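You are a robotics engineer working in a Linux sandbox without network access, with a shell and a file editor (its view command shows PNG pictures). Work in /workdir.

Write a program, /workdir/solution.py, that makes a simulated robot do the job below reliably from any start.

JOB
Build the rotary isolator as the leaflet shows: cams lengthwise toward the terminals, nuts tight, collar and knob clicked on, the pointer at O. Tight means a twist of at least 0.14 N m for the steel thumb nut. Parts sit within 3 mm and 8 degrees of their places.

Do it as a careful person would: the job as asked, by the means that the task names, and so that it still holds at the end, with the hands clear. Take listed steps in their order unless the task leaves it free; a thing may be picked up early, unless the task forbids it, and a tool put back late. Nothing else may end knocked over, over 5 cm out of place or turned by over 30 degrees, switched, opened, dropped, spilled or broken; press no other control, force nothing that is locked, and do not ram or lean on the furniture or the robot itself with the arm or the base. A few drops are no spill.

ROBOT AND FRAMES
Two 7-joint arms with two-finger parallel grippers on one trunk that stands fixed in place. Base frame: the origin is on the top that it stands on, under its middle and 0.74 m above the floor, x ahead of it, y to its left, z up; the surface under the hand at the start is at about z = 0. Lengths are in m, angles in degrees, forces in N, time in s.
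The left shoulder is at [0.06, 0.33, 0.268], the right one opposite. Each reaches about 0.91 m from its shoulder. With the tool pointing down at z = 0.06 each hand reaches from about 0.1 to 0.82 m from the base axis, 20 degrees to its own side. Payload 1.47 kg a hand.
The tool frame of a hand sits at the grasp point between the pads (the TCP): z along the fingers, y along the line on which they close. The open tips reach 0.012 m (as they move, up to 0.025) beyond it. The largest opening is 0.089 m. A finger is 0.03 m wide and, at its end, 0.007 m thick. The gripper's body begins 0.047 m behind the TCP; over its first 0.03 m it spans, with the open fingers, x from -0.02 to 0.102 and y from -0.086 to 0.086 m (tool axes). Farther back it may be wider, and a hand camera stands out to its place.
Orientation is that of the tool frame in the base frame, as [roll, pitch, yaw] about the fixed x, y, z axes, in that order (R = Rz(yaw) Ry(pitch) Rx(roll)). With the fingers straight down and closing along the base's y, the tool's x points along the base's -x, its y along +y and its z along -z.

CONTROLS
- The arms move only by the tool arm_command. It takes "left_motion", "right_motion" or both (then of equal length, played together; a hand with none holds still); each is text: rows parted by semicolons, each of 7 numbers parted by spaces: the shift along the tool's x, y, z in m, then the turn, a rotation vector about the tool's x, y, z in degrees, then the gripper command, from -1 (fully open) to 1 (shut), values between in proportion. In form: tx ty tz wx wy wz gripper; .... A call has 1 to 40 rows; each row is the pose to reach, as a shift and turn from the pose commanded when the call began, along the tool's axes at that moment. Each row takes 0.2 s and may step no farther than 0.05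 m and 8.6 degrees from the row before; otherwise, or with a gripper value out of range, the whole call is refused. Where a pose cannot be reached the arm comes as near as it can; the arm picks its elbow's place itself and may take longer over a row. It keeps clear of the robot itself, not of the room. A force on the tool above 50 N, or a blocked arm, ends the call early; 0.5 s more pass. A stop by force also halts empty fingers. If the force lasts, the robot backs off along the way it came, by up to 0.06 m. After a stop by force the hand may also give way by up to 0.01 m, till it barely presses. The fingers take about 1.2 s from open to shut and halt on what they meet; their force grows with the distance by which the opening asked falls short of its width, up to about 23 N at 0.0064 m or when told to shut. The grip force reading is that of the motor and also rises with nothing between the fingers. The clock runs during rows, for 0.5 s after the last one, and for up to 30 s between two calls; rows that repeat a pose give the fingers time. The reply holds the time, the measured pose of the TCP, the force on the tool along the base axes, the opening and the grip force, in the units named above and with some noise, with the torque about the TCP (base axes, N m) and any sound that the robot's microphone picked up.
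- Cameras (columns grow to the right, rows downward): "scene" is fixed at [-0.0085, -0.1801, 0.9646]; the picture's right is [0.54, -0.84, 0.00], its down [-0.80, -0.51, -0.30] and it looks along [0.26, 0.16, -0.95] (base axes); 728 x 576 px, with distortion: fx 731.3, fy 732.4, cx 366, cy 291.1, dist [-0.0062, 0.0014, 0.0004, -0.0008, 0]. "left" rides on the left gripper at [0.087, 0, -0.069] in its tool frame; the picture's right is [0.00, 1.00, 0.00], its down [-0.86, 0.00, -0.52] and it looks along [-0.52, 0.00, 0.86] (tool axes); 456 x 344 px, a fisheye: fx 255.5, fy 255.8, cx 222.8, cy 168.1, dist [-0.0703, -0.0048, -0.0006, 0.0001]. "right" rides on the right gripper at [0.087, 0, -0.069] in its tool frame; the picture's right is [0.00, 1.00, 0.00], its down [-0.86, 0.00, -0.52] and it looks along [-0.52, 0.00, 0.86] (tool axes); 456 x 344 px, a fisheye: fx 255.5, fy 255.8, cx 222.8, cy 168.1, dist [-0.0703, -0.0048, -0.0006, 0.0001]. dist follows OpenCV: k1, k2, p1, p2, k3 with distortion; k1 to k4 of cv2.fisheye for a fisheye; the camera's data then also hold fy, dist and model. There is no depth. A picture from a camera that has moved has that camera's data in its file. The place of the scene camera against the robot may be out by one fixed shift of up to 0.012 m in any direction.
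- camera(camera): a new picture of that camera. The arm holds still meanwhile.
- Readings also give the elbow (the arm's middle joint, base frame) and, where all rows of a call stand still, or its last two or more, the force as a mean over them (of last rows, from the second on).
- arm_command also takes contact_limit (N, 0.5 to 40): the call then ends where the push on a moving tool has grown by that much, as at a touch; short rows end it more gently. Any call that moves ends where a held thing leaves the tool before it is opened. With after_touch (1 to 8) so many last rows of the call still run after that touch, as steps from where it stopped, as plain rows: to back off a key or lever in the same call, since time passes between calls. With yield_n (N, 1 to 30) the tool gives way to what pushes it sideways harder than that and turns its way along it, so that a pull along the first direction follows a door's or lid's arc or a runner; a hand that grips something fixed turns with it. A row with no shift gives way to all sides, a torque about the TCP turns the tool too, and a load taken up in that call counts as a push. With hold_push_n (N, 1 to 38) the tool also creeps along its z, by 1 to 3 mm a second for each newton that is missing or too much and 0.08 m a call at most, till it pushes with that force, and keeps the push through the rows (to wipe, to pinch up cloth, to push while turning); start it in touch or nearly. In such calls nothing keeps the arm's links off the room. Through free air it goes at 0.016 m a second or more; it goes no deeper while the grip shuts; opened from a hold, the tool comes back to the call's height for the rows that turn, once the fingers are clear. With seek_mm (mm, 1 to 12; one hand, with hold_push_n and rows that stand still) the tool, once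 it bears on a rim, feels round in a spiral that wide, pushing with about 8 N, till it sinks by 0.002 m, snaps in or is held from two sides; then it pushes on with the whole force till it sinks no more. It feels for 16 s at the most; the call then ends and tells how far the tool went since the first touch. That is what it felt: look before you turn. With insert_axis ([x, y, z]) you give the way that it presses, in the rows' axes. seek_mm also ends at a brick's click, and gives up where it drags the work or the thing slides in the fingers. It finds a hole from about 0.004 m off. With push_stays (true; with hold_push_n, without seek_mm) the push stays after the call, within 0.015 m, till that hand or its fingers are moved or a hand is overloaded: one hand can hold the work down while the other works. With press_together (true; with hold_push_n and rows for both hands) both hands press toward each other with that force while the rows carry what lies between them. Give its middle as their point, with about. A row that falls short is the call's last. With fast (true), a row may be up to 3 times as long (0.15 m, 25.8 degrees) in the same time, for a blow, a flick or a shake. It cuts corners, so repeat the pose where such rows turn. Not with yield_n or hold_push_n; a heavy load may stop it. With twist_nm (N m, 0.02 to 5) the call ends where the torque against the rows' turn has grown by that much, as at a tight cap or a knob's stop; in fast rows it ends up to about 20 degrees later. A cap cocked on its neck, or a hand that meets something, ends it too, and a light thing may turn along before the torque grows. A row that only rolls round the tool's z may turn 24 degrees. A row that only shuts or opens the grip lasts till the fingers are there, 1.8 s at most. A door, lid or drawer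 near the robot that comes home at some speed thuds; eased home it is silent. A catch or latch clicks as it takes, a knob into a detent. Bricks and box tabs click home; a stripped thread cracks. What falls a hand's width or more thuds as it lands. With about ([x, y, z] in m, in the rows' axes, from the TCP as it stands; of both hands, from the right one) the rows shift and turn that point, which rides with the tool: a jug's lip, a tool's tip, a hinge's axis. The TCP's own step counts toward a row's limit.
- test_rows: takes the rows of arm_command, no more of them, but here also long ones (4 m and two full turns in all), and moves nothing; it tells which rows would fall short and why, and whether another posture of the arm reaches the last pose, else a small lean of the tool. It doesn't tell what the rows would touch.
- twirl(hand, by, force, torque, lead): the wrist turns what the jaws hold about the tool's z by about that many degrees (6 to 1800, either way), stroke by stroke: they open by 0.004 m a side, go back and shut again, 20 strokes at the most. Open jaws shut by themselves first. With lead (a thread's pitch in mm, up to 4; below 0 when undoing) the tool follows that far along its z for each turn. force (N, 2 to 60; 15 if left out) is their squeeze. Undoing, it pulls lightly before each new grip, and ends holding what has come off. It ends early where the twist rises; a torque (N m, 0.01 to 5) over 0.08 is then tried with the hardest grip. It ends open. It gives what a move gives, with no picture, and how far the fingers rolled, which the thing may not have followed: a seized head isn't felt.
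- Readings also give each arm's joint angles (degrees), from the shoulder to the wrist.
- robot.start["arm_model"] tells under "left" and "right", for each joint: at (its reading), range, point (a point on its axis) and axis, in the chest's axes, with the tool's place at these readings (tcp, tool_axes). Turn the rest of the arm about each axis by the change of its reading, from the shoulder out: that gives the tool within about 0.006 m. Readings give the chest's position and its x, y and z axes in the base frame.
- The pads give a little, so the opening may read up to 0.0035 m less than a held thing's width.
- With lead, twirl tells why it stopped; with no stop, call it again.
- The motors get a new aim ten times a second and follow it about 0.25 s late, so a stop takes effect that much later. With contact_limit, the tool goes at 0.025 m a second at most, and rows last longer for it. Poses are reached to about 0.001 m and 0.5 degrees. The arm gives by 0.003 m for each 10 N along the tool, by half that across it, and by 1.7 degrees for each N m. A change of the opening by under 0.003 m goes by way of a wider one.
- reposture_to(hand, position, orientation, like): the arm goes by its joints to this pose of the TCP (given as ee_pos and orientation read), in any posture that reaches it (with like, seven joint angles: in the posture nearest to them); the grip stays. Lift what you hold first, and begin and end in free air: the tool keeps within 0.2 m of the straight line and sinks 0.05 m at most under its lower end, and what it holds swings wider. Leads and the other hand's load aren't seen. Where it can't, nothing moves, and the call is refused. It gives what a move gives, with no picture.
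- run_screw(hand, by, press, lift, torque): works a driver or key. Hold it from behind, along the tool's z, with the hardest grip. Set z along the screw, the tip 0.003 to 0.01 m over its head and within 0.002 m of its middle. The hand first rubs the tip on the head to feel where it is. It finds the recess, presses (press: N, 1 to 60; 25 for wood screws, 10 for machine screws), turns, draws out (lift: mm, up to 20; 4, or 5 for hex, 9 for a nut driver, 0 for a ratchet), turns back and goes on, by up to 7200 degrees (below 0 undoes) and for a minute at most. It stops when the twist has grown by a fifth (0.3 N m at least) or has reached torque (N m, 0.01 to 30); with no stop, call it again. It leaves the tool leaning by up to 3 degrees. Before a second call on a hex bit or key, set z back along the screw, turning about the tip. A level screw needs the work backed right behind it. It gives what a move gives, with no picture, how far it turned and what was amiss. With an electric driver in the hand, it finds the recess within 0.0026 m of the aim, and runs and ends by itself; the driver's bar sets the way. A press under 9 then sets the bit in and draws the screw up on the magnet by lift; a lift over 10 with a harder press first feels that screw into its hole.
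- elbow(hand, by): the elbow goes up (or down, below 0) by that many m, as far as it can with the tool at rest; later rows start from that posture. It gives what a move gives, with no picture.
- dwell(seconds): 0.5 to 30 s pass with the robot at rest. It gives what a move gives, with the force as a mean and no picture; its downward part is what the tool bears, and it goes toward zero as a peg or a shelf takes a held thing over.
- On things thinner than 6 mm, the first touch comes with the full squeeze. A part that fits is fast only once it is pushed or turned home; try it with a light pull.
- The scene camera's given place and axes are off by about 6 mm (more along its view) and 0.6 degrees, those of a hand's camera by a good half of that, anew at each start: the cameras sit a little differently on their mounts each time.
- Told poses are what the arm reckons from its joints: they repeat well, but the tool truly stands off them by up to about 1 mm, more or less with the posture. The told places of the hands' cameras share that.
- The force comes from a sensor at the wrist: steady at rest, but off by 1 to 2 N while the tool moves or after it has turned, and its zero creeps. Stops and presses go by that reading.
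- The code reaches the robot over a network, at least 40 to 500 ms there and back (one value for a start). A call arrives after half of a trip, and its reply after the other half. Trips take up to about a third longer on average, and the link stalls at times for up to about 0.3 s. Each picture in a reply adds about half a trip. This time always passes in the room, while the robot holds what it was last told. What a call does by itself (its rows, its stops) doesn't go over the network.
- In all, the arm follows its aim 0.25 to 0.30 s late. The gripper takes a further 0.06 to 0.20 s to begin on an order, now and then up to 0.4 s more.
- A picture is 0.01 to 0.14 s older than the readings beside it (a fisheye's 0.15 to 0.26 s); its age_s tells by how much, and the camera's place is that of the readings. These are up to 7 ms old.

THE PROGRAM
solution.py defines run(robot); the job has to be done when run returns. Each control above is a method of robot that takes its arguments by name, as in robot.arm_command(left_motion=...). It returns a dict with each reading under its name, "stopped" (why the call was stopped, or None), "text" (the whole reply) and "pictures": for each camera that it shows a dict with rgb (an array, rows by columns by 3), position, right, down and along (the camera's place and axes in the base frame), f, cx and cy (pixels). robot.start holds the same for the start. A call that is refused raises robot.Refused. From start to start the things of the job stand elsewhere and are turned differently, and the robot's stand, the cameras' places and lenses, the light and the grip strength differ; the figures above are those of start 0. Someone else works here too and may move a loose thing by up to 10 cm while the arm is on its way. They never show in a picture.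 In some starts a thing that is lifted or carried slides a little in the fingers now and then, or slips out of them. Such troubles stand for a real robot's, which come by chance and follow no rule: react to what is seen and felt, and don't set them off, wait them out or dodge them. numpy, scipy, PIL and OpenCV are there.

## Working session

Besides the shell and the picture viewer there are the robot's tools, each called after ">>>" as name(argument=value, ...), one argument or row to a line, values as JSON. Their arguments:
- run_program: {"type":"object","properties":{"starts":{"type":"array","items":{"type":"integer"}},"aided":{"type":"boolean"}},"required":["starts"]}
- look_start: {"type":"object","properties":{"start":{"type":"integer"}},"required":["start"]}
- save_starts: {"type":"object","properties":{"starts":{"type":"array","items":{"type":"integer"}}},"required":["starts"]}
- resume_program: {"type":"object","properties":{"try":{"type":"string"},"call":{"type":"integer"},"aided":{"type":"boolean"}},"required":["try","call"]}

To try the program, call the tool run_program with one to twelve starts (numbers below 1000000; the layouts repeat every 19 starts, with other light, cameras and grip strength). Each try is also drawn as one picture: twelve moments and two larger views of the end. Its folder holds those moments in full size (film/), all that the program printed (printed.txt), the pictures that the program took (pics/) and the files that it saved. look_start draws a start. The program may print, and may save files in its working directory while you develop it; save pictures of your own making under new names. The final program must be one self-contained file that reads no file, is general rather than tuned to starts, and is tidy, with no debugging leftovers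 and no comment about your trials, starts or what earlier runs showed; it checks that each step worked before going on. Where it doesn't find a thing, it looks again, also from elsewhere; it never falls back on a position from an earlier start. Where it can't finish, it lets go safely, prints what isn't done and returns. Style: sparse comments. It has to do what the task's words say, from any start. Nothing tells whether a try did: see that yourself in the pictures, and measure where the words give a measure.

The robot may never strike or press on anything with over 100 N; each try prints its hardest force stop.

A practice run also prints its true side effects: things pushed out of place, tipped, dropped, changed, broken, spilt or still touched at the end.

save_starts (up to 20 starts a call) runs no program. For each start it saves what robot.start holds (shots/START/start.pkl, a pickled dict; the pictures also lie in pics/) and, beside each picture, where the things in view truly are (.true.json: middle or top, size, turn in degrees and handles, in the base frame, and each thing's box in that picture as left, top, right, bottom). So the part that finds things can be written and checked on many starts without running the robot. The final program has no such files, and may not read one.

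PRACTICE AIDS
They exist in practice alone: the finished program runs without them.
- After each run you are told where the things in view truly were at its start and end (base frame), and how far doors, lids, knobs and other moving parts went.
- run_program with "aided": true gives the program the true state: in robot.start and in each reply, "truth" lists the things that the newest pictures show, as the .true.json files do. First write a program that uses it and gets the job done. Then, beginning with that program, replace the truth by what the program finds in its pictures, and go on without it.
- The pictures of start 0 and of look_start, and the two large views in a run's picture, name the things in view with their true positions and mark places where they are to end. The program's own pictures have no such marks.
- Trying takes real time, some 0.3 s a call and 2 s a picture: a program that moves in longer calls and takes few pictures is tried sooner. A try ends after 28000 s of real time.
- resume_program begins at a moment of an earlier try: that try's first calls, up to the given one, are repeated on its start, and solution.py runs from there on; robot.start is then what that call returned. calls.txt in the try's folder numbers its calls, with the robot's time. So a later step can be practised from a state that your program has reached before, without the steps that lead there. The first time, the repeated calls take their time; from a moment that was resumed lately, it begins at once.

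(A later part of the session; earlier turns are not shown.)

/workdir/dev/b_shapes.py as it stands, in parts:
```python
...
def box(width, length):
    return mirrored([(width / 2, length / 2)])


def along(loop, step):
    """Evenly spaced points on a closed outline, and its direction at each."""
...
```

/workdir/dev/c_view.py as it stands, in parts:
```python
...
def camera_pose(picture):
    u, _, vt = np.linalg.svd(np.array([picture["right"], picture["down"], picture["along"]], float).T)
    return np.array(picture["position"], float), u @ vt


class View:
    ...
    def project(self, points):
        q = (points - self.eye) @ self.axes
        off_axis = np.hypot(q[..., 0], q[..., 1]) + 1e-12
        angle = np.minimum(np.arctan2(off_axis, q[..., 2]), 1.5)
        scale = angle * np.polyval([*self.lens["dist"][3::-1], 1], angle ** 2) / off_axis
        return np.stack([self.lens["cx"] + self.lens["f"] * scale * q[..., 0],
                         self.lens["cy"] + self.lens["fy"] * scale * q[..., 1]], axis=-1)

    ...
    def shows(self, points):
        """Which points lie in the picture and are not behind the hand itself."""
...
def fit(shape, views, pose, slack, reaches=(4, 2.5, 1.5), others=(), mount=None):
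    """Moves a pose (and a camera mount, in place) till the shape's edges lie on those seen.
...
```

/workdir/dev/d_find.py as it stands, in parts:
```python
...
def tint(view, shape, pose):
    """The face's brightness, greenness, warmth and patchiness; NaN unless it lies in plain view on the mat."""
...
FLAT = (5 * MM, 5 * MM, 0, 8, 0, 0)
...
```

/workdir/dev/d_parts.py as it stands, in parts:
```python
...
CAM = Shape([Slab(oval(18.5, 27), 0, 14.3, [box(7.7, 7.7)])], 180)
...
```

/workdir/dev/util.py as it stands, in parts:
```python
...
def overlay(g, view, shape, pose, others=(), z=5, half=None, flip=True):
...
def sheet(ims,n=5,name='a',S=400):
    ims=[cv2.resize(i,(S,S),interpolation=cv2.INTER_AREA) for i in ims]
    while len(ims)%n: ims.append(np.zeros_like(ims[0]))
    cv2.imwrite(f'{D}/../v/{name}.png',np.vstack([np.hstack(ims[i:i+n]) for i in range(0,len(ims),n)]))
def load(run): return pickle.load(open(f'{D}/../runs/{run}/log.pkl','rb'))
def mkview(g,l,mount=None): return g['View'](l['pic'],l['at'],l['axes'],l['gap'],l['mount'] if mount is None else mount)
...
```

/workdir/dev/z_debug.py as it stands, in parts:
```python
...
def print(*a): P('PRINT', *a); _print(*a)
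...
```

```bash
cd /workdir/runs; f(){ echo "#### $1"; grep -B$3 -A$4 "$2" 018_start$1/out.txt | sed -E 's/ +/ /g' | cut -c1-330; }; f 1 "slipped" 5 0; f 2 "plate slipped" 4 8; f 2 "collar slipped" 3 12;  f 7 "cam slipped" 3 6; f 7 "collar slipped" 8 0; f 4 "step 12" 0 12; grep -h "base " 018*/out.txt
```

```text
#### 1
[376 562] ======== step 9 nut
[379 568] plan nut right (0, 0, 0, 22) lean 0 [ 360.9 -159.2 30.1] [15. 0.] room 18 
[387 578] take nut [ 359.5 -159.4 0. ] [-0.1 0. 0. ] gap 0.022 offset [-0.2 -0.1 29.3] truth [ 360. -160.] z[0.0, 0.014] yaw 144.0 tilt 0
[388 581] arm_c {} at [ 360.2 -158.5 145.1] part z 115.8 F [0.0, 0.2, -0.1] gap 0.0 | stopped in row 5 (right hand): the held thing left the tool; the commanded pose is now the measured one | 
[388 581] HALTED ('the right hand was stopped on its way',)
[389 582] PRINT Trying again: the nut slipped out of the fingers.
#### 2
[218 392] plan top plate left (0, 0, 0, 54) lean 0 [188.1 126.4 24.1] [281.4 0. ] room 28 
[226 404] take top plate [188.6 126.2 0. ] [-258.9 0. 0. ] gap 0.0539 offset [-0.1 0. 24.4] truth [188. 127.] z[0.0, 0.008] yaw 101.0 tilt 0
[228 407] arm_c {} at [321.2 117. 146. ] part z 121.6 F [0.1, 0.1, 0.1] gap 0.0115 | stopped in row 6 (left hand): the held thing left the tool; the commanded pose is now the measured one | 
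[228 407] HALTED ('the left hand was stopped on its way',)
[229 408] PRINT Trying again: the top plate slipped out of the fingers.
[229 408] SEARCH left (0.36, 0.06, 0.22, 180, 10)
[232 412] SEARCH left (0.22, 0.16, 0.22, 0, 0)
[238 427] plan top plate right (0, -31, 90, 54) lean 6 [260.8 144.4 25.5] [147.8 6. ] room 3 FETCH
[246 441] take top plate [235.6 161. -0. ] [57.7 0. 0. ] gap 0.0539 offset [31.7 -0. 22.4] truth [236. 161.] z[0.0, 0.008] yaw 58.0 tilt 180
[250 451] arm_c {'contact_limit': 3.0} at [189.5 -22. 25.5] part z 3.1 F [-0.3, -0.1, -0.2] gap 0.0539 | stopped in row 12 (right hand): TOUCH; line | 
[250 451] release top plate [200.7 5. 0. ] [-22.5 0.2 -0.1] F [-0.3 -0.1 -0.2]
[255 460] plan top plate left (0, 0, 0, 54) lean 0 [200.7 5. 24.1] [-22.5 0. ] room 50 
[260 467] GRAB FAILED top plate z 43 [200.7 5. 0. ] [-22.5 0. -0. ] truth [248. -26.] z[0.0, 0.008] yaw -22.0 tilt 180
#### 2
[436 1056] take collar [200. 113.5 0. ] [-57.3 0. 0. ] gap 0.0561 offset [-0.4 -0. 24.8] truth [199. 115.] z[0.0, 0.021] yaw -57.0 tilt 0
[437 1058] arm_c {} at [200. 114. 144.8] part z 120.0 F [0.0, -0.1, -0.1] gap 0.0 | stopped in row 5 (left hand): the held thing left the tool; the commanded pose is now the measured one | 
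[437 1058] HALTED ('the left hand was stopped on its way',)
[438 1059] PRINT Trying again: the collar slipped out of the fingers.
[438 1059] SEARCH left (0.19, 0.1, 0.21, -125, 10)
[442 1062] plan collar left (0, 0, 0, 56) lean 0 [202.7 113.5 24.7] [304.1 0. ] room 15 
[450 1076] take collar [203.6 113.9 -0. ] [-55.9 0. 0. ] gap 0.0561 offset [-0.2 -0. 24.1] truth [203. 115.] z[0.0, 0.021] yaw -56.0 tilt 0
[453 1081] fit check_hold d [1.5 1.2 0.2] [ 0.1 -0.1 0.2] score 0.64 expected [324.3 118. 120.9] [-90.4 -0.1 0.5]truth [326. 120.] z[0.12, 0.142] yaw -90.0 tilt 0
[458 1091] arm_c {'contact_limit': 8.0} at [325.7 118.5 94.2] part z 70.1 F [-0.1, 0.1, 0.4] gap 0.0561 | stopped in row 4 (left hand): TOUCH; line | 
[459 1093] arm_c {'contact_limit': 16.0} at [325.9 118.5 94.2] part z 70.1 F [-0.5, 0.3, 0.9] gap 0.0561 | stopped in row 8 (left hand): TOUCH; line | 
[460 1096] arm_c {'contact_limit': 24.0} at [325.9 118.5 94.2] part z 70.1 F [0.2, -0.1, 0.6] gap 0.0561 | stopped in row 10 (left hand): TOUCH; line | 
[461 1099] PRINT Trying again: the collar did not click on.
[465 1108] arm_c {'contact_limit': 3.0} at [200.1 114.7 24.3] part z 0.2 F [0.0, -0.1, 0.8] gap 0.0561 | stopped in row 11 (left hand): TOUCH; line | 
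[465 1108] release collar [200.1 114.8 0.2] [-56.8 0.1 -0.1] F [ 0. -0.1 0.8]
[468 1111] plan collar left (0, 0, 0, 56) lean 0 [200.1 114.8 24.7] [-56.8 0. ] room 18 
[476 1122] take collar [200.1 114.6 -0. ] [-57. 0. 0.] gap 0.0561 offset [-0.2 -0. 24.6] truth [199. 116.] z[0.0, 0.021] yaw -57.0 tilt 0
#### 7
[242 353] take cam [199.9 -10. 0. ] [156.2 0. 0. ] gap 0.0185 offset [-0.3 0.1 29.6] truth [200. -10.] z[0.0, 0.014] yaw 156.0 tilt 0
[244 357] arm_c {} at [298.4 57.1 145. ] part z 115.4 F [-0.2, -0.1, -0.1] gap 0.0 | stopped in row 9 (right hand): the held thing left the tool; the commanded pose is now the measured one | heard: thud
[244 357] HALTED ('the right hand was stopped on its way',)
[245 358] PRINT Trying again: the cam slipped out of the fingers.
[245 358] SEARCH left (0.36, 0.06, 0.22, 180, 10)
[250 369] SEARCH left (0.22, 0.06, 0.22, -160, 10)
[254 373] plan cam left (0, 0, 130, 23) lean 6 [238.4 19.7 29.9] [264.2 6. ] room 10 FETCH
[262 385] take cam [238.8 22.6 0. ] [133.2 0. 0. ] gap 0.0192 offset [ 0.4 0.1 29.5] truth [239. 23.] z[0.0, 0.014] yaw 159.0 tilt 0
[266 392] arm_c {'contact_limit': 3.0} at [201.7 -6.9 29.1] part z -0.4 F [0.1, -0.1, 0.6] gap 0.0187 | stopped in row 11 (left hand): TOUCH; line | 
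[266 392] release cam [200.7 -4.6 -0.3] [162.8 0.2 0.2] F [ 0.1 -0.1 0.6]
#### 7
[491 1016] fit check_hold d [ 0.6 0.7 -1.7] [ 1.7 -1.2 -1.1] score 0.52 expected [322.9 68.3 119. ] [-89.2 0.2 -0.2]truth [324. 71.] z[0.115, 0.137] yaw -89.0 tilt 1
[493 1021] arm_c {'contact_limit': 6.0} at [324.9 67.7 98.5] part z 73.5 F [3.1, -4.2, -4.0] gap 0.0559 | stopped in row 13 (left hand): TOUCH; line | heard: snap
[494 1022] arm_c {} at [324.5 68.3 101.7] part z 76.7 F [0.8, -0.9, -0.4] gap 0.0559 | - | heard: pop
[495 1024] arm_c {'contact_limit': 16.0} at [325.3 67.8 98.7] part z 73.7 F [-0.8, -1.0, 6.8] gap 0.0559 | - | heard: snap
[496 1025] arm_c {} at [324.4 67.7 102.2] part z 77.2 F [-0.7, 0.5, 0.7] gap 0.0528 | - | heard: pop
[497 1028] arm_c {'contact_limit': 16.0} at [323.6 67.4 100.7] part z 75.7 F [-2.1, 0.4, -0.4] gap 0.0528 | stopped in row 7 (left hand): TOUCH; line | heard: snap
[499 1031] arm_c {'contact_limit': 16.0} at [325.2 68. 102.5] part z 77.5 F [1.2, -2.5, -1.1] gap 0.0491 | stopped in row 9 (left hand): TOUCH; line | 
[500 1032] arm_c {} at [325. 70.4 145. ] F [0.2, 0.4, -0.4] gap 0.0491 | - | heard: pop
[500 1032] PRINT Trying again: the collar slipped out of the fingers.
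#### 4
[359 919] ======== step 12 knob
[360 919] plan knob right (0, -2, 90, 13) lean 0 [ 365. -360.4 40. ] [391.6 0. ] room 19 
[368 931] take knob [ 362.6 -361.2 -0. ] [-237. 0. 0.] gap 0.0131 offset [-2.5 0. 39.3] truth [ 362. -361.] z[0.0, 0.031] yaw 123.0 tilt 0
[371 938] fit check_hold d [-0.7 0.5 -1.4] [-1.3 -0.8 0.5] score 0.47 expected [325.5 -30. 111.7] [-89.6 -0. 0.1]truth [325. -31.] z[0.103, 0.137] yaw -90.0 tilt 3
[375 945] arm_c {'contact_limit': 6.0} at [324.1 -28.9 128.2] part z 88.9 F [2.5, 0.3, 0.2] gap 0.0128 | stopped in row 8 (right hand): TOUCH; line | heard: snap
[385 966] arm_c {'contact_limit': 16.0} at [322.6 -28.3 127.8] part z 88.5 F [-0.2, 0.2, 0.6] gap 0.0128 | stopped in row 10 (right hand): TOUCH; line | 
[389 974] arm_c {'contact_limit': 16.0} at [323.6 -29.9 127.7] part z 88.4 F [-2.0, 2.8, 0.3] gap 0.0128 | stopped in row 10 (right hand): TOUCH; line | 
[391 979] arm_c {'contact_limit': 16.0} at [323.9 -28. 127.9] part z 88.6 F [-1.4, -0.6, 1.3] gap 0.0128 | stopped in row 10 (right hand): TOUCH; line | 
[397 991] arm_c {'contact_limit': 16.0} at [324.4 -29. 127.7] part z 88.4 F [-1.1, 0.6, 0.0] gap 0.0128 | stopped in row 10 (right hand): TOUCH; line | 
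[397 991] PRINT Trying again: the knob did not go on.
[400 998] arm_c {} at [217. -22.6 60. ] part z 20.7 F [0.6, -0.2, 2.4] gap 0.0141 | - | heard: pop
[401 999] arm_c {'contact_limit': 3.0} at [216.6 -23.5 60. ] part z 20.7 F [-0.2, -0.5, 1.4] gap 0.0141 | stopped in row 2 (right hand): TOUCH; line | 
[401 999] release knob [215.5 -25.9 20.7] [153.3 0.3 0.1] F [-0.2 -0.5 1.4]
[29 36] base left [323.3  20.1   0. ] [270.   0.   0.] mount [-2.1  3.4  0.8  4.4  0.5  0.5]
[58 87] base right [324.7  20.    0. ] [270.4   0.    0. ] mount [-2.   2.7  1.1 -6.1 -0.1 -4.3]
[29 41] base left [325.1 119.    0. ] [269.7   0.    0. ] mount [ 0.6  1.9  3.4 -4.3 -5.7  8.8]
[58 97] base right [324.1 120.8   0. ] [270.1   0.    0. ] mount [-1.   0.5  1.8  9.6  4.   0.5]
[29 36] base left [325.9 120.3   0. ] [270.5   0.    0. ] mount [ 2.9 -1.8  0.2 -2.1  3.1 -6.8]
[58 84] base right [324.4 120.7   0. ] [270.4   0.    0. ] mount [ 4.3 -2.7  0.1  0.4  0.4 -0.9]
[29 41] base left [324.1 -30.8   0. ] [269.9   0.    0. ] mount [ 0.2  4.6 -6.6  7.8  5.1  1.2]
[58 95] base right [325.4 -29.6   0. ] [270.5   0.    0. ] mount [-3.8  1.   3.7 -0.3  1.9  0.5]
[42 81] base left [273.4 -30.2   0. ] [269.8   0.    0. ] mount [-0.   1.5  0.9  0.1 -7.1  7.9]
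[71 133] base right [274.8 -30.5   0. ] [270.1   0.    0. ] mount [-0.1  2.4  0.8 -0.7  3.9  2.2]
[29 32] base left [324.6  68.6   0. ] [270.5   0.    0. ] mount [ -2.6   3.5  -7.5   6.7   8.1 -10.8]
[58 78] base right [324.7  70.2   0. ] [269.8   0.    0. ] mount [ 1.1 -0.1 -2.1 -4.3 -0.5 -3.1]
```

```bash
cd /workdir/dev
cat > t9.py <<'E'
import sys; from util import *
exec(src('a_head','b_shapes','c_view','d_parts','d_find','e_arm','f_job'))
np.set_printoptions(suppress=True, precision=2, linewidth=200)
for run,s in (('015_start14',14),('015_start8',8)):
  S=pickle.load(open(f'/workdir/shots/{s}/start.pkl','rb'))
  for arm in ('left','right'):
    at=np.array(S[arm+'_ee_pos']); ax=Rotation.from_euler('xyz',S[arm+'_orientation'],degrees=True).as_matrix()
    eye,axes=camera_pose(S['pictures'][arm]); print(run,arm,'start',(eye-at)@ax*1000, Rotation.from_matrix(ax.T@axes).as_euler('xyz',degrees=True), S['pictures'][arm]['along'], S['pictures'][arm]['position'])
    R=[]
    for l in load(run):
        if l['arm']==arm:
            eye,axes=camera_pose(l['pic']); R.append([*((eye-l['at'])@l['axes']*1000),*Rotation.from_matrix(l['axes'].T@axes).as_euler('xyz',degrees=True)])
    print('   median',np.median(R,axis=0),'std',np.std(R,axis=0))
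E
python3 t9.py; grep -E "release|step" ../runs/018_start2/out.txt | cut -c1-140 | head -24
```

```text
015_start14 left start [ 87.2   -1.05 -68.3 ] [-31.16   0.    90.04] [ 0.52  0.   -0.86] [0.3  0.08 0.4 ]
   median [ 87.17   0.58 -68.01 -31.15  -0.    89.98] std [0.68 0.71 0.17 0.04 0.04 0.04]
015_start14 right start [ 86.8   -0.07 -69.5 ] [-31.16   0.02  89.97] [ 0.52 -0.   -0.86] [ 0.26 -0.31  0.41]
   median [ 86.7    0.1  -69.4  -31.13   0.01  90.  ] std [0.25 0.25 0.18 0.03 0.04 0.03]
015_start8 left start [ 85.4    0.65 -68.1 ] [-31.16  -0.01  90.03] [ 0.52 -0.   -0.86] [ 0.38 -0.01  0.41]
   median [ 86.43  -0.54 -67.93 -31.13  -0.    90.02] std [0.94 0.67 0.16 0.04 0.05 0.03]
015_start8 right start [ 86.58   0.08 -69.55] [-31.22   0.02  89.98] [ 0.52 -0.   -0.85] [ 0.33 -0.42  0.37]
   median [ 86.79  -0.04 -69.4  -31.13  -0.01  90.03] std [0.14 0.26 0.14 0.04 0.04 0.03]
[58 97] ======== step 0 spindle
[72 134] release spindle [323.9 120.6   7.9] [ 0.1 -0.2  0.1] F [ 0.2  0.2 -0.5]
[75 137] ======== step 1 cam
[89 167] release cam [323.7 120.3  26.3] [-89.8   0.    0.2] F [0.2 0.  0.1]
[92 170] ======== step 2 brown wafer
[108 205] release brown wafer [325.  119.2  20.5] [-89.9  -0.1   0. ] F [-0.1  0.  -0.3]
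[111 208] ======== step 3 cam
[128 238] release cam [304.5 -39.7  -1.2] [139.6  -0.1  -0.1] F [-0.1  0.1  0.4]
[144 267] release cam [324.8 121.   35.2] [90.3 -0.1  0.1] F [0.1 0.2 0.1]
[147 270] ======== step 4 black wafer
[162 298] release black wafer [305.5 295.3   0.1] [171.7   0.    0.1] F [0.1 0.  0.2]
[178 326] release black wafer [325.2 119.5  34.4] [89.8  0.   0. ] F [-0.2  0.1 -0.4]
[181 330] ======== step 5 cam
[195 358] release cam [325.2 118.6  48.5] [-90.2  -0.1  -0.1] F [-0.1 -0.1  0.1]
[198 362] ======== step 6 grey wafer
[214 388] release grey wafer [325.  119.   48.5] [89.6  0.2 -0. ] F [ 0.1 -0.1 -0.4]
[217 392] ======== step 7 top plate
[250 451] release top plate [200.7   5.    0. ] [-22.5   0.2  -0.1] F [-0.3 -0.1 -0.2]
[279 503] release top plate [324.2 120.8  62.6] [-89.7  -0.2  -0.2] F [ 0.1  0.2 -0.3]
[282 506] ======== step 8 bush
[307 548] release bush [325.7 120.1  63.2] [14.7  0.1 -0. ] F [-1.1  0.2  2.7]
[310 552] ======== step 9 nut
[331 741] ======== step 10 nut
[353 923] ======== step 11 collar
```

```bash
cd /workdir/dev; cat > t10.py <<'E'
import sys; from util import *
exec(src('a_head','b_shapes','c_view','d_parts','d_find','e_arm','f_job'))
L=load('018_start2')
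def crop(l,p,half):
    v=mkview(globals(),l); c=v.project(np.array(p,float)); S=400; z=S/(2*half)
    M=np.array([[-z,0,S/2+z*c[0]],[0,-z,S/2+z*c[1]]])
    return cv2.warpAffine(np.ascontiguousarray(l['pic']['rgb'][...,::-1]),M,(S,S),flags=cv2.INTER_CUBIC)
ims=[]
for l in L:
    if l['step']==7 and l['tag'] in('grab','is_seated','check_hold'):
        t=[t for t in l['truth'] if t['name']=='top plate']
        print(l['n'],l['tag'],t and (t[0]['centre'],t[0]['tilt']))
        if t and l['n'] in (222,225,245,273,282): ims.append(crop(l,t[0]['centre'],110))
for l in L:
    if l['tag']=='is_seated' and l['step'] in (8,10): ims.append(crop(l,[.325,.12,.07],90))
L=load('018_start3')
for l in L:
    if l['tag']=='is_seated' and l['step'] in (7,8,10): ims.append(crop(l,[.325,.12,.07],90))
sheet(ims,5)
E
python3 t10.py; grep -A6 "step 8" ../runs/018_start2/out.txt | cut -c1-200;  sed -n '/step 8/,/step 11/p' ../runs/018_start2/out.txt | grep -E "arm_c|twirl|seated" | sed -E 's/ +/ /g'| cut -c1-200
```

```text
220 grab ([0.188, 0.127, 0.004], 0)
223 grab ([0.188, 0.127, 0.004], 0)
240 grab ([0.236, 0.161, 0.004], 180)
243 grab ([0.236, 0.161, 0.004], 180)
257 grab ([0.201, 0.005, 0.004], 180)
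260 grab ([0.248, -0.026, 0.004], 180)
268 grab ([0.248, -0.026, 0.004], 180)
271 grab ([0.248, -0.026, 0.004], 180)
277 check_hold ([0.325, 0.12, 0.126], 180)
282 is_seated ([0.325, 0.121, 0.066], 180)
[282 506] ======== step 8 bush
[288 513] plan bush left (0, 0, 0, 22) lean 0 [99.6 32.  33.6] [255.   0.] room 58 
[296 526] take bush [99.4 31.1 -0. ] [-360.    0.    0.] gap 0.022 offset [-0.2 -0.1 32.8] truth [99. 32.] z[0.0, 0.015] yaw 171.0 tilt 0
[299 531] fit check_hold d [ 1.4  0.9 -0.3] [ 0.  -0.6  0. ] score 0.72 expected [323.9 117.6 111.3] [14.6  0.1 -0.1]truth [325. 119.] z[0.111, 0.126] yaw -175.0 tilt 0
[301 537] arm_c {'contact_limit': 6.0} at [325.8 118.5 102.8] part z 70.0 F [0.0, 0.1, -0.1] gap 0.022 | stopped in row 16 (left hand): TOUCH; line | 
[303 540] arm_c {'contact_limit': 8.0} at [325.7 118.9 102. ] part z 69.2 F [-0.4, 0.4, 0.3] gap 0.022 | stopped in row 7 (left hand): TOUCH; line | 
[305 544] arm_c {'contact_limit': 8.0} at [325.7 117.3 102.8] part z 70.0 F [0.1, -0.1, 0.7] gap 0.022 | stopped in row 7 (left hand): TOUCH; line | 
[301 537] arm_c {'contact_limit': 6.0} at [325.8 118.5 102.8] part z 70.0 F [0.0, 0.1, -0.1] gap 0.022 | stopped in row 16 (left hand): TOUCH; line | 
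[303 540] arm_c {'contact_limit': 8.0} at [325.7 118.9 102. ] part z 69.2 F [-0.4, 0.4, 0.3] gap 0.022 | stopped in row 7 (left hand): TOUCH; line | 
[305 544] arm_c {'contact_limit': 8.0} at [325.7 117.3 102.8] part z 70.0 F [0.1, -0.1, 0.7] gap 0.022 | stopped in row 7 (left hand): TOUCH; line | 
[310 552] fit is_seated d [0.8 0.3 1.5] [0. 0. 0.] score 0.80 expected [325.1 119. 62. ] [14.7 0. 0. ]truth [326. 121.] z[0.063, 0.078] yaw -176.0 tilt 0
[324 570] arm_c {'contact_limit': 3.75} at [324.7 80.1 105.3] part z 75.6 F [0.1, 0.2, 0.1] gap 0.0217 | stopped in row 4 (left hand): TOUCH; line | 
[325 631] twirl {'by': 1800.0, 'torque': 0.16} at [324.8 82. 102.5] F [0.1, 0.1, -0.1] gap 0.0329 | - | fingers rolled: 1000.0 / strokes: 7
[326 701] twirl {'by': 1260.0, 'torque': 0.16} at [325.5 81.8 100.5] F [0.3, 0.3, -0.1] gap 0.0329 | - | fingers rolled: 1080.0 / strokes: 7
[327 725] twirl {'by': 540.0, 'torque': 0.16} at [325.1 81.6 99.6] F [0.3, -0.1, -0.1] gap 0.0329 | TORQUE | fingers rolled: 85.0 / strokes: 3
[328 738] twirl {'by': 60.0, 'torque': 0.21} at [324.7 81.5 99.5] F [0.5, -0.1, 0.1] gap 0.0329 | TORQUE | fingers rolled: 15.0 / strokes: 2
[331 741] fit is_seated d [ 0. -0. 0.4] [0. 0. 0.] score 0.71 expected [324.9 81. 70. ] [-0.3 0. 0. ]truth [325. 82.] z[0.07, 0.084] yaw 28.0 tilt 0
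[347 767] arm_c {'contact_limit': 3.75} at [324.2 158.9 106. ] part z 76.2 F [0.0, -0.5, 0.1] gap 0.022 | stopped in row 4 (right hand): TOUCH; line | 
[348 829] twirl {'by': 1800.0, 'torque': 0.16} at [324.3 158.6 102.8] F [0.0, -0.2, -0.3] gap 0.0329 | - | fingers rolled: 1080.0 / strokes: 7
[349 907] twirl {'by': 1332.183, 'torque': 0.16} at [324.5 158.2 99.1] F [-0.5, 1.2, 1.1] gap 0.0329 | TORQUE | fingers rolled: 1040.0 / strokes: 8
[350 920] twirl {'by': 60.0, 'torque': 0.21} at [324.7 157.2 98.6] F [-0.2, -0.6, 0.7] gap 0.0335 | TORQUE | fingers rolled: 17.0 / strokes: 2
[353 923] fit is_seated d [-0.3 -0. -0.3] [0. 0. 0.] score 0.78 expected [324. 158.8 70. ] [420.1 0. 0. ]truth [325. 158.] z[0.07, 0.084] yaw -77.0 tilt 0
```

View /workdir/v/a.png

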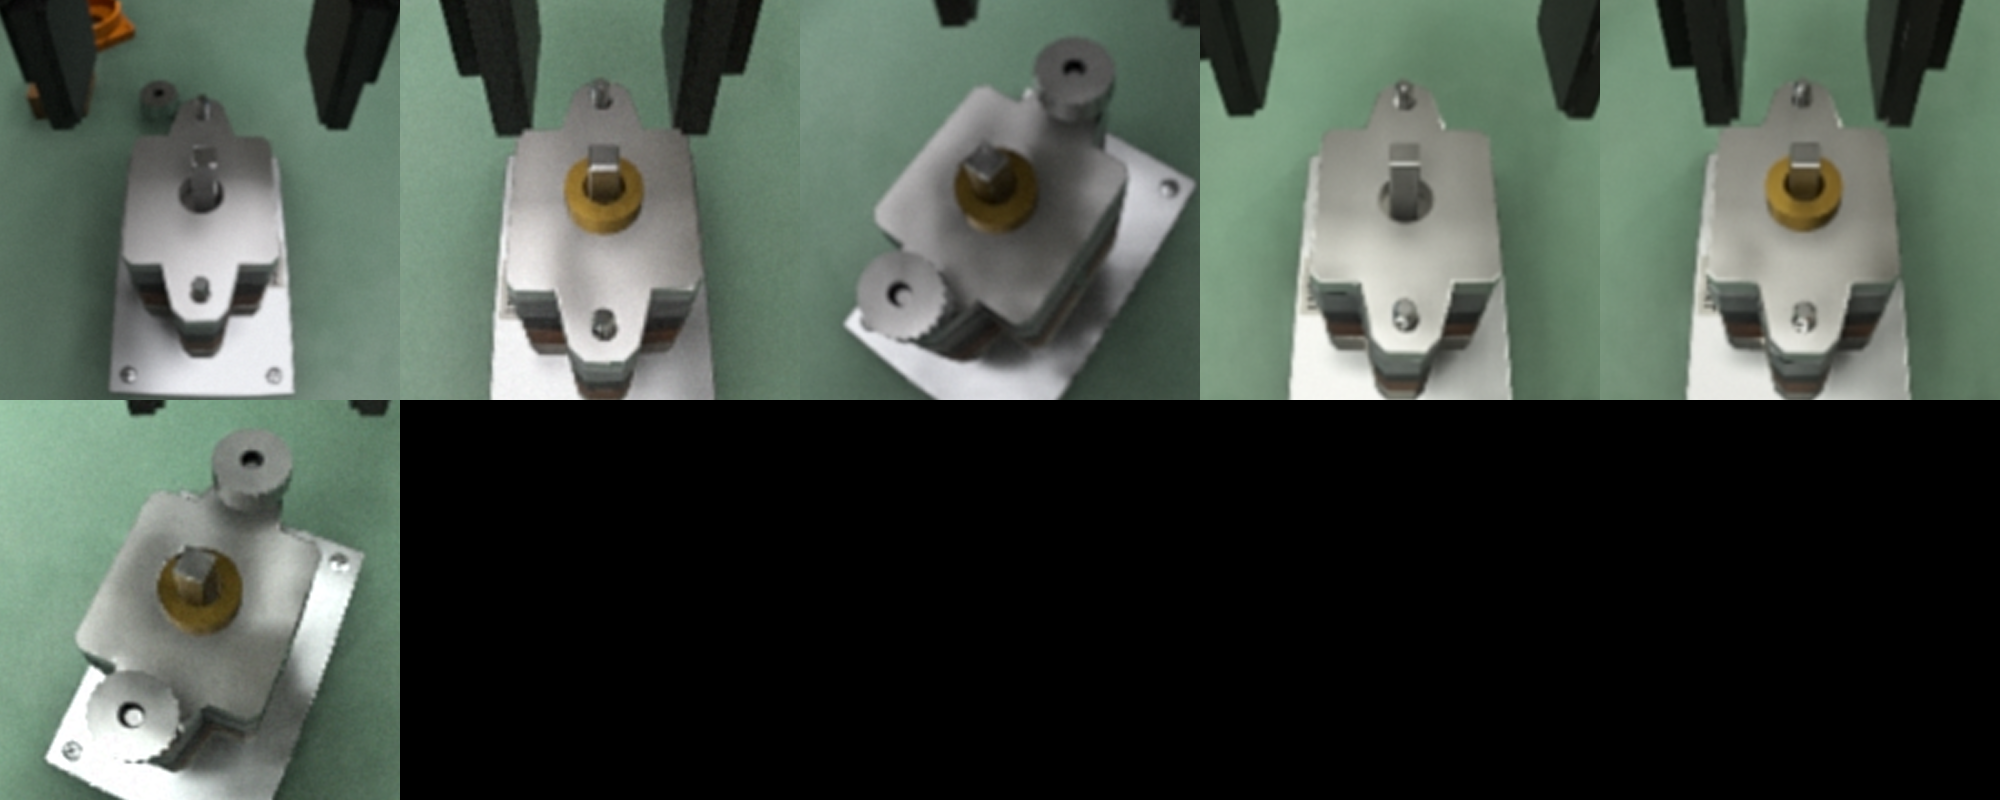

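```bash
cd /workdir/dev
cat > t11.py <<'E'
import sys; from util import *
exec(src('a_head','b_shapes','c_view','d_parts','d_find','e_arm','f_job'))
L=load('018_start3'); ims=[]
for l in L:
    if l['n'] in (171,178,187,190,206):
        v=mkview(globals(),l); p=np.array([.074,-.075,0,113,0,0]); q,s=fit(CAM,[v],p,FLAT)
        print(l['n'],l['tag'],(q-p)[:2]*1000,s,tint(v,CAM,q),v.mat)
        ims+=[raw(l),overlay(globals(),v,CAM,q,half=40)]
sheet(ims,6,S=300)
E
python3 t11.py
```

```text
187 grab [-0.4211794   0.29472257] 0.9007005755984361 [ 0.61921805 -0.15402699  0.1100173   0.04433548] [ 0.1925807 -0.072299 ]
190 grab [ 0.76598796 -0.44340766] 0.15454565876558854 [ 0.02047895 -0.02288365  0.07566476  0.16557182] [ 0.02051163 -0.06455564]
206 grab [-0.42965866  0.05961232] 0.10619884248314292 [ 0.04160248 -0.01821899  0.06854057  0.16170122] [ 0.02207232 -0.05987692]
```

View /workdir/v/a.png

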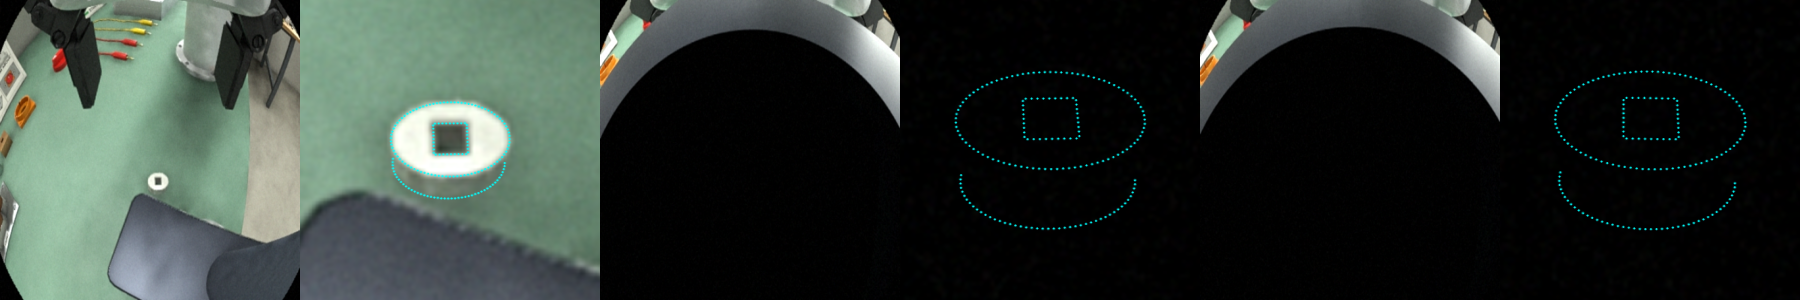

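```bash
cd /workdir/dev; cat > t12.py <<'E'
import sys; from util import *
exec(src('a_head','b_shapes','c_view','d_parts','d_find','e_arm','f_job'))
ims=[]
P=np.vstack([np.c_[along(box(0.16,0.07)+[-0.005,0],0.004)[0],np.full(len(along(box(0.16,0.07),0.004)[0]),z)] for z in (0.125,)]+[np.c_[np.zeros((30,2)),np.linspace(0,.4,30)]])
for run in ('018_start3','018_start2','018_start6','018_start7'):
    L=[l for l in load(run) if np.hypot(*l['pic']['position'][:2])<0.3 and l['pic']['position'][2]>.19]
    k=0
    for l in L:
        v=mkview(globals(),l); s=v.shows(P)
        if s.mean()>.6 and k<2:
            k+=1; im=np.ascontiguousarray(l['pic']['rgb'][...,::-1])
            for p in v.project(P)[s]: cv2.circle(im,tuple(np.int32(p)),1,(255,255,0),-1)
            ims.append(im[::-1,::-1])
sheet(ims,4,S=400)
E
python3 t12.py
```

```text
(no output)
```

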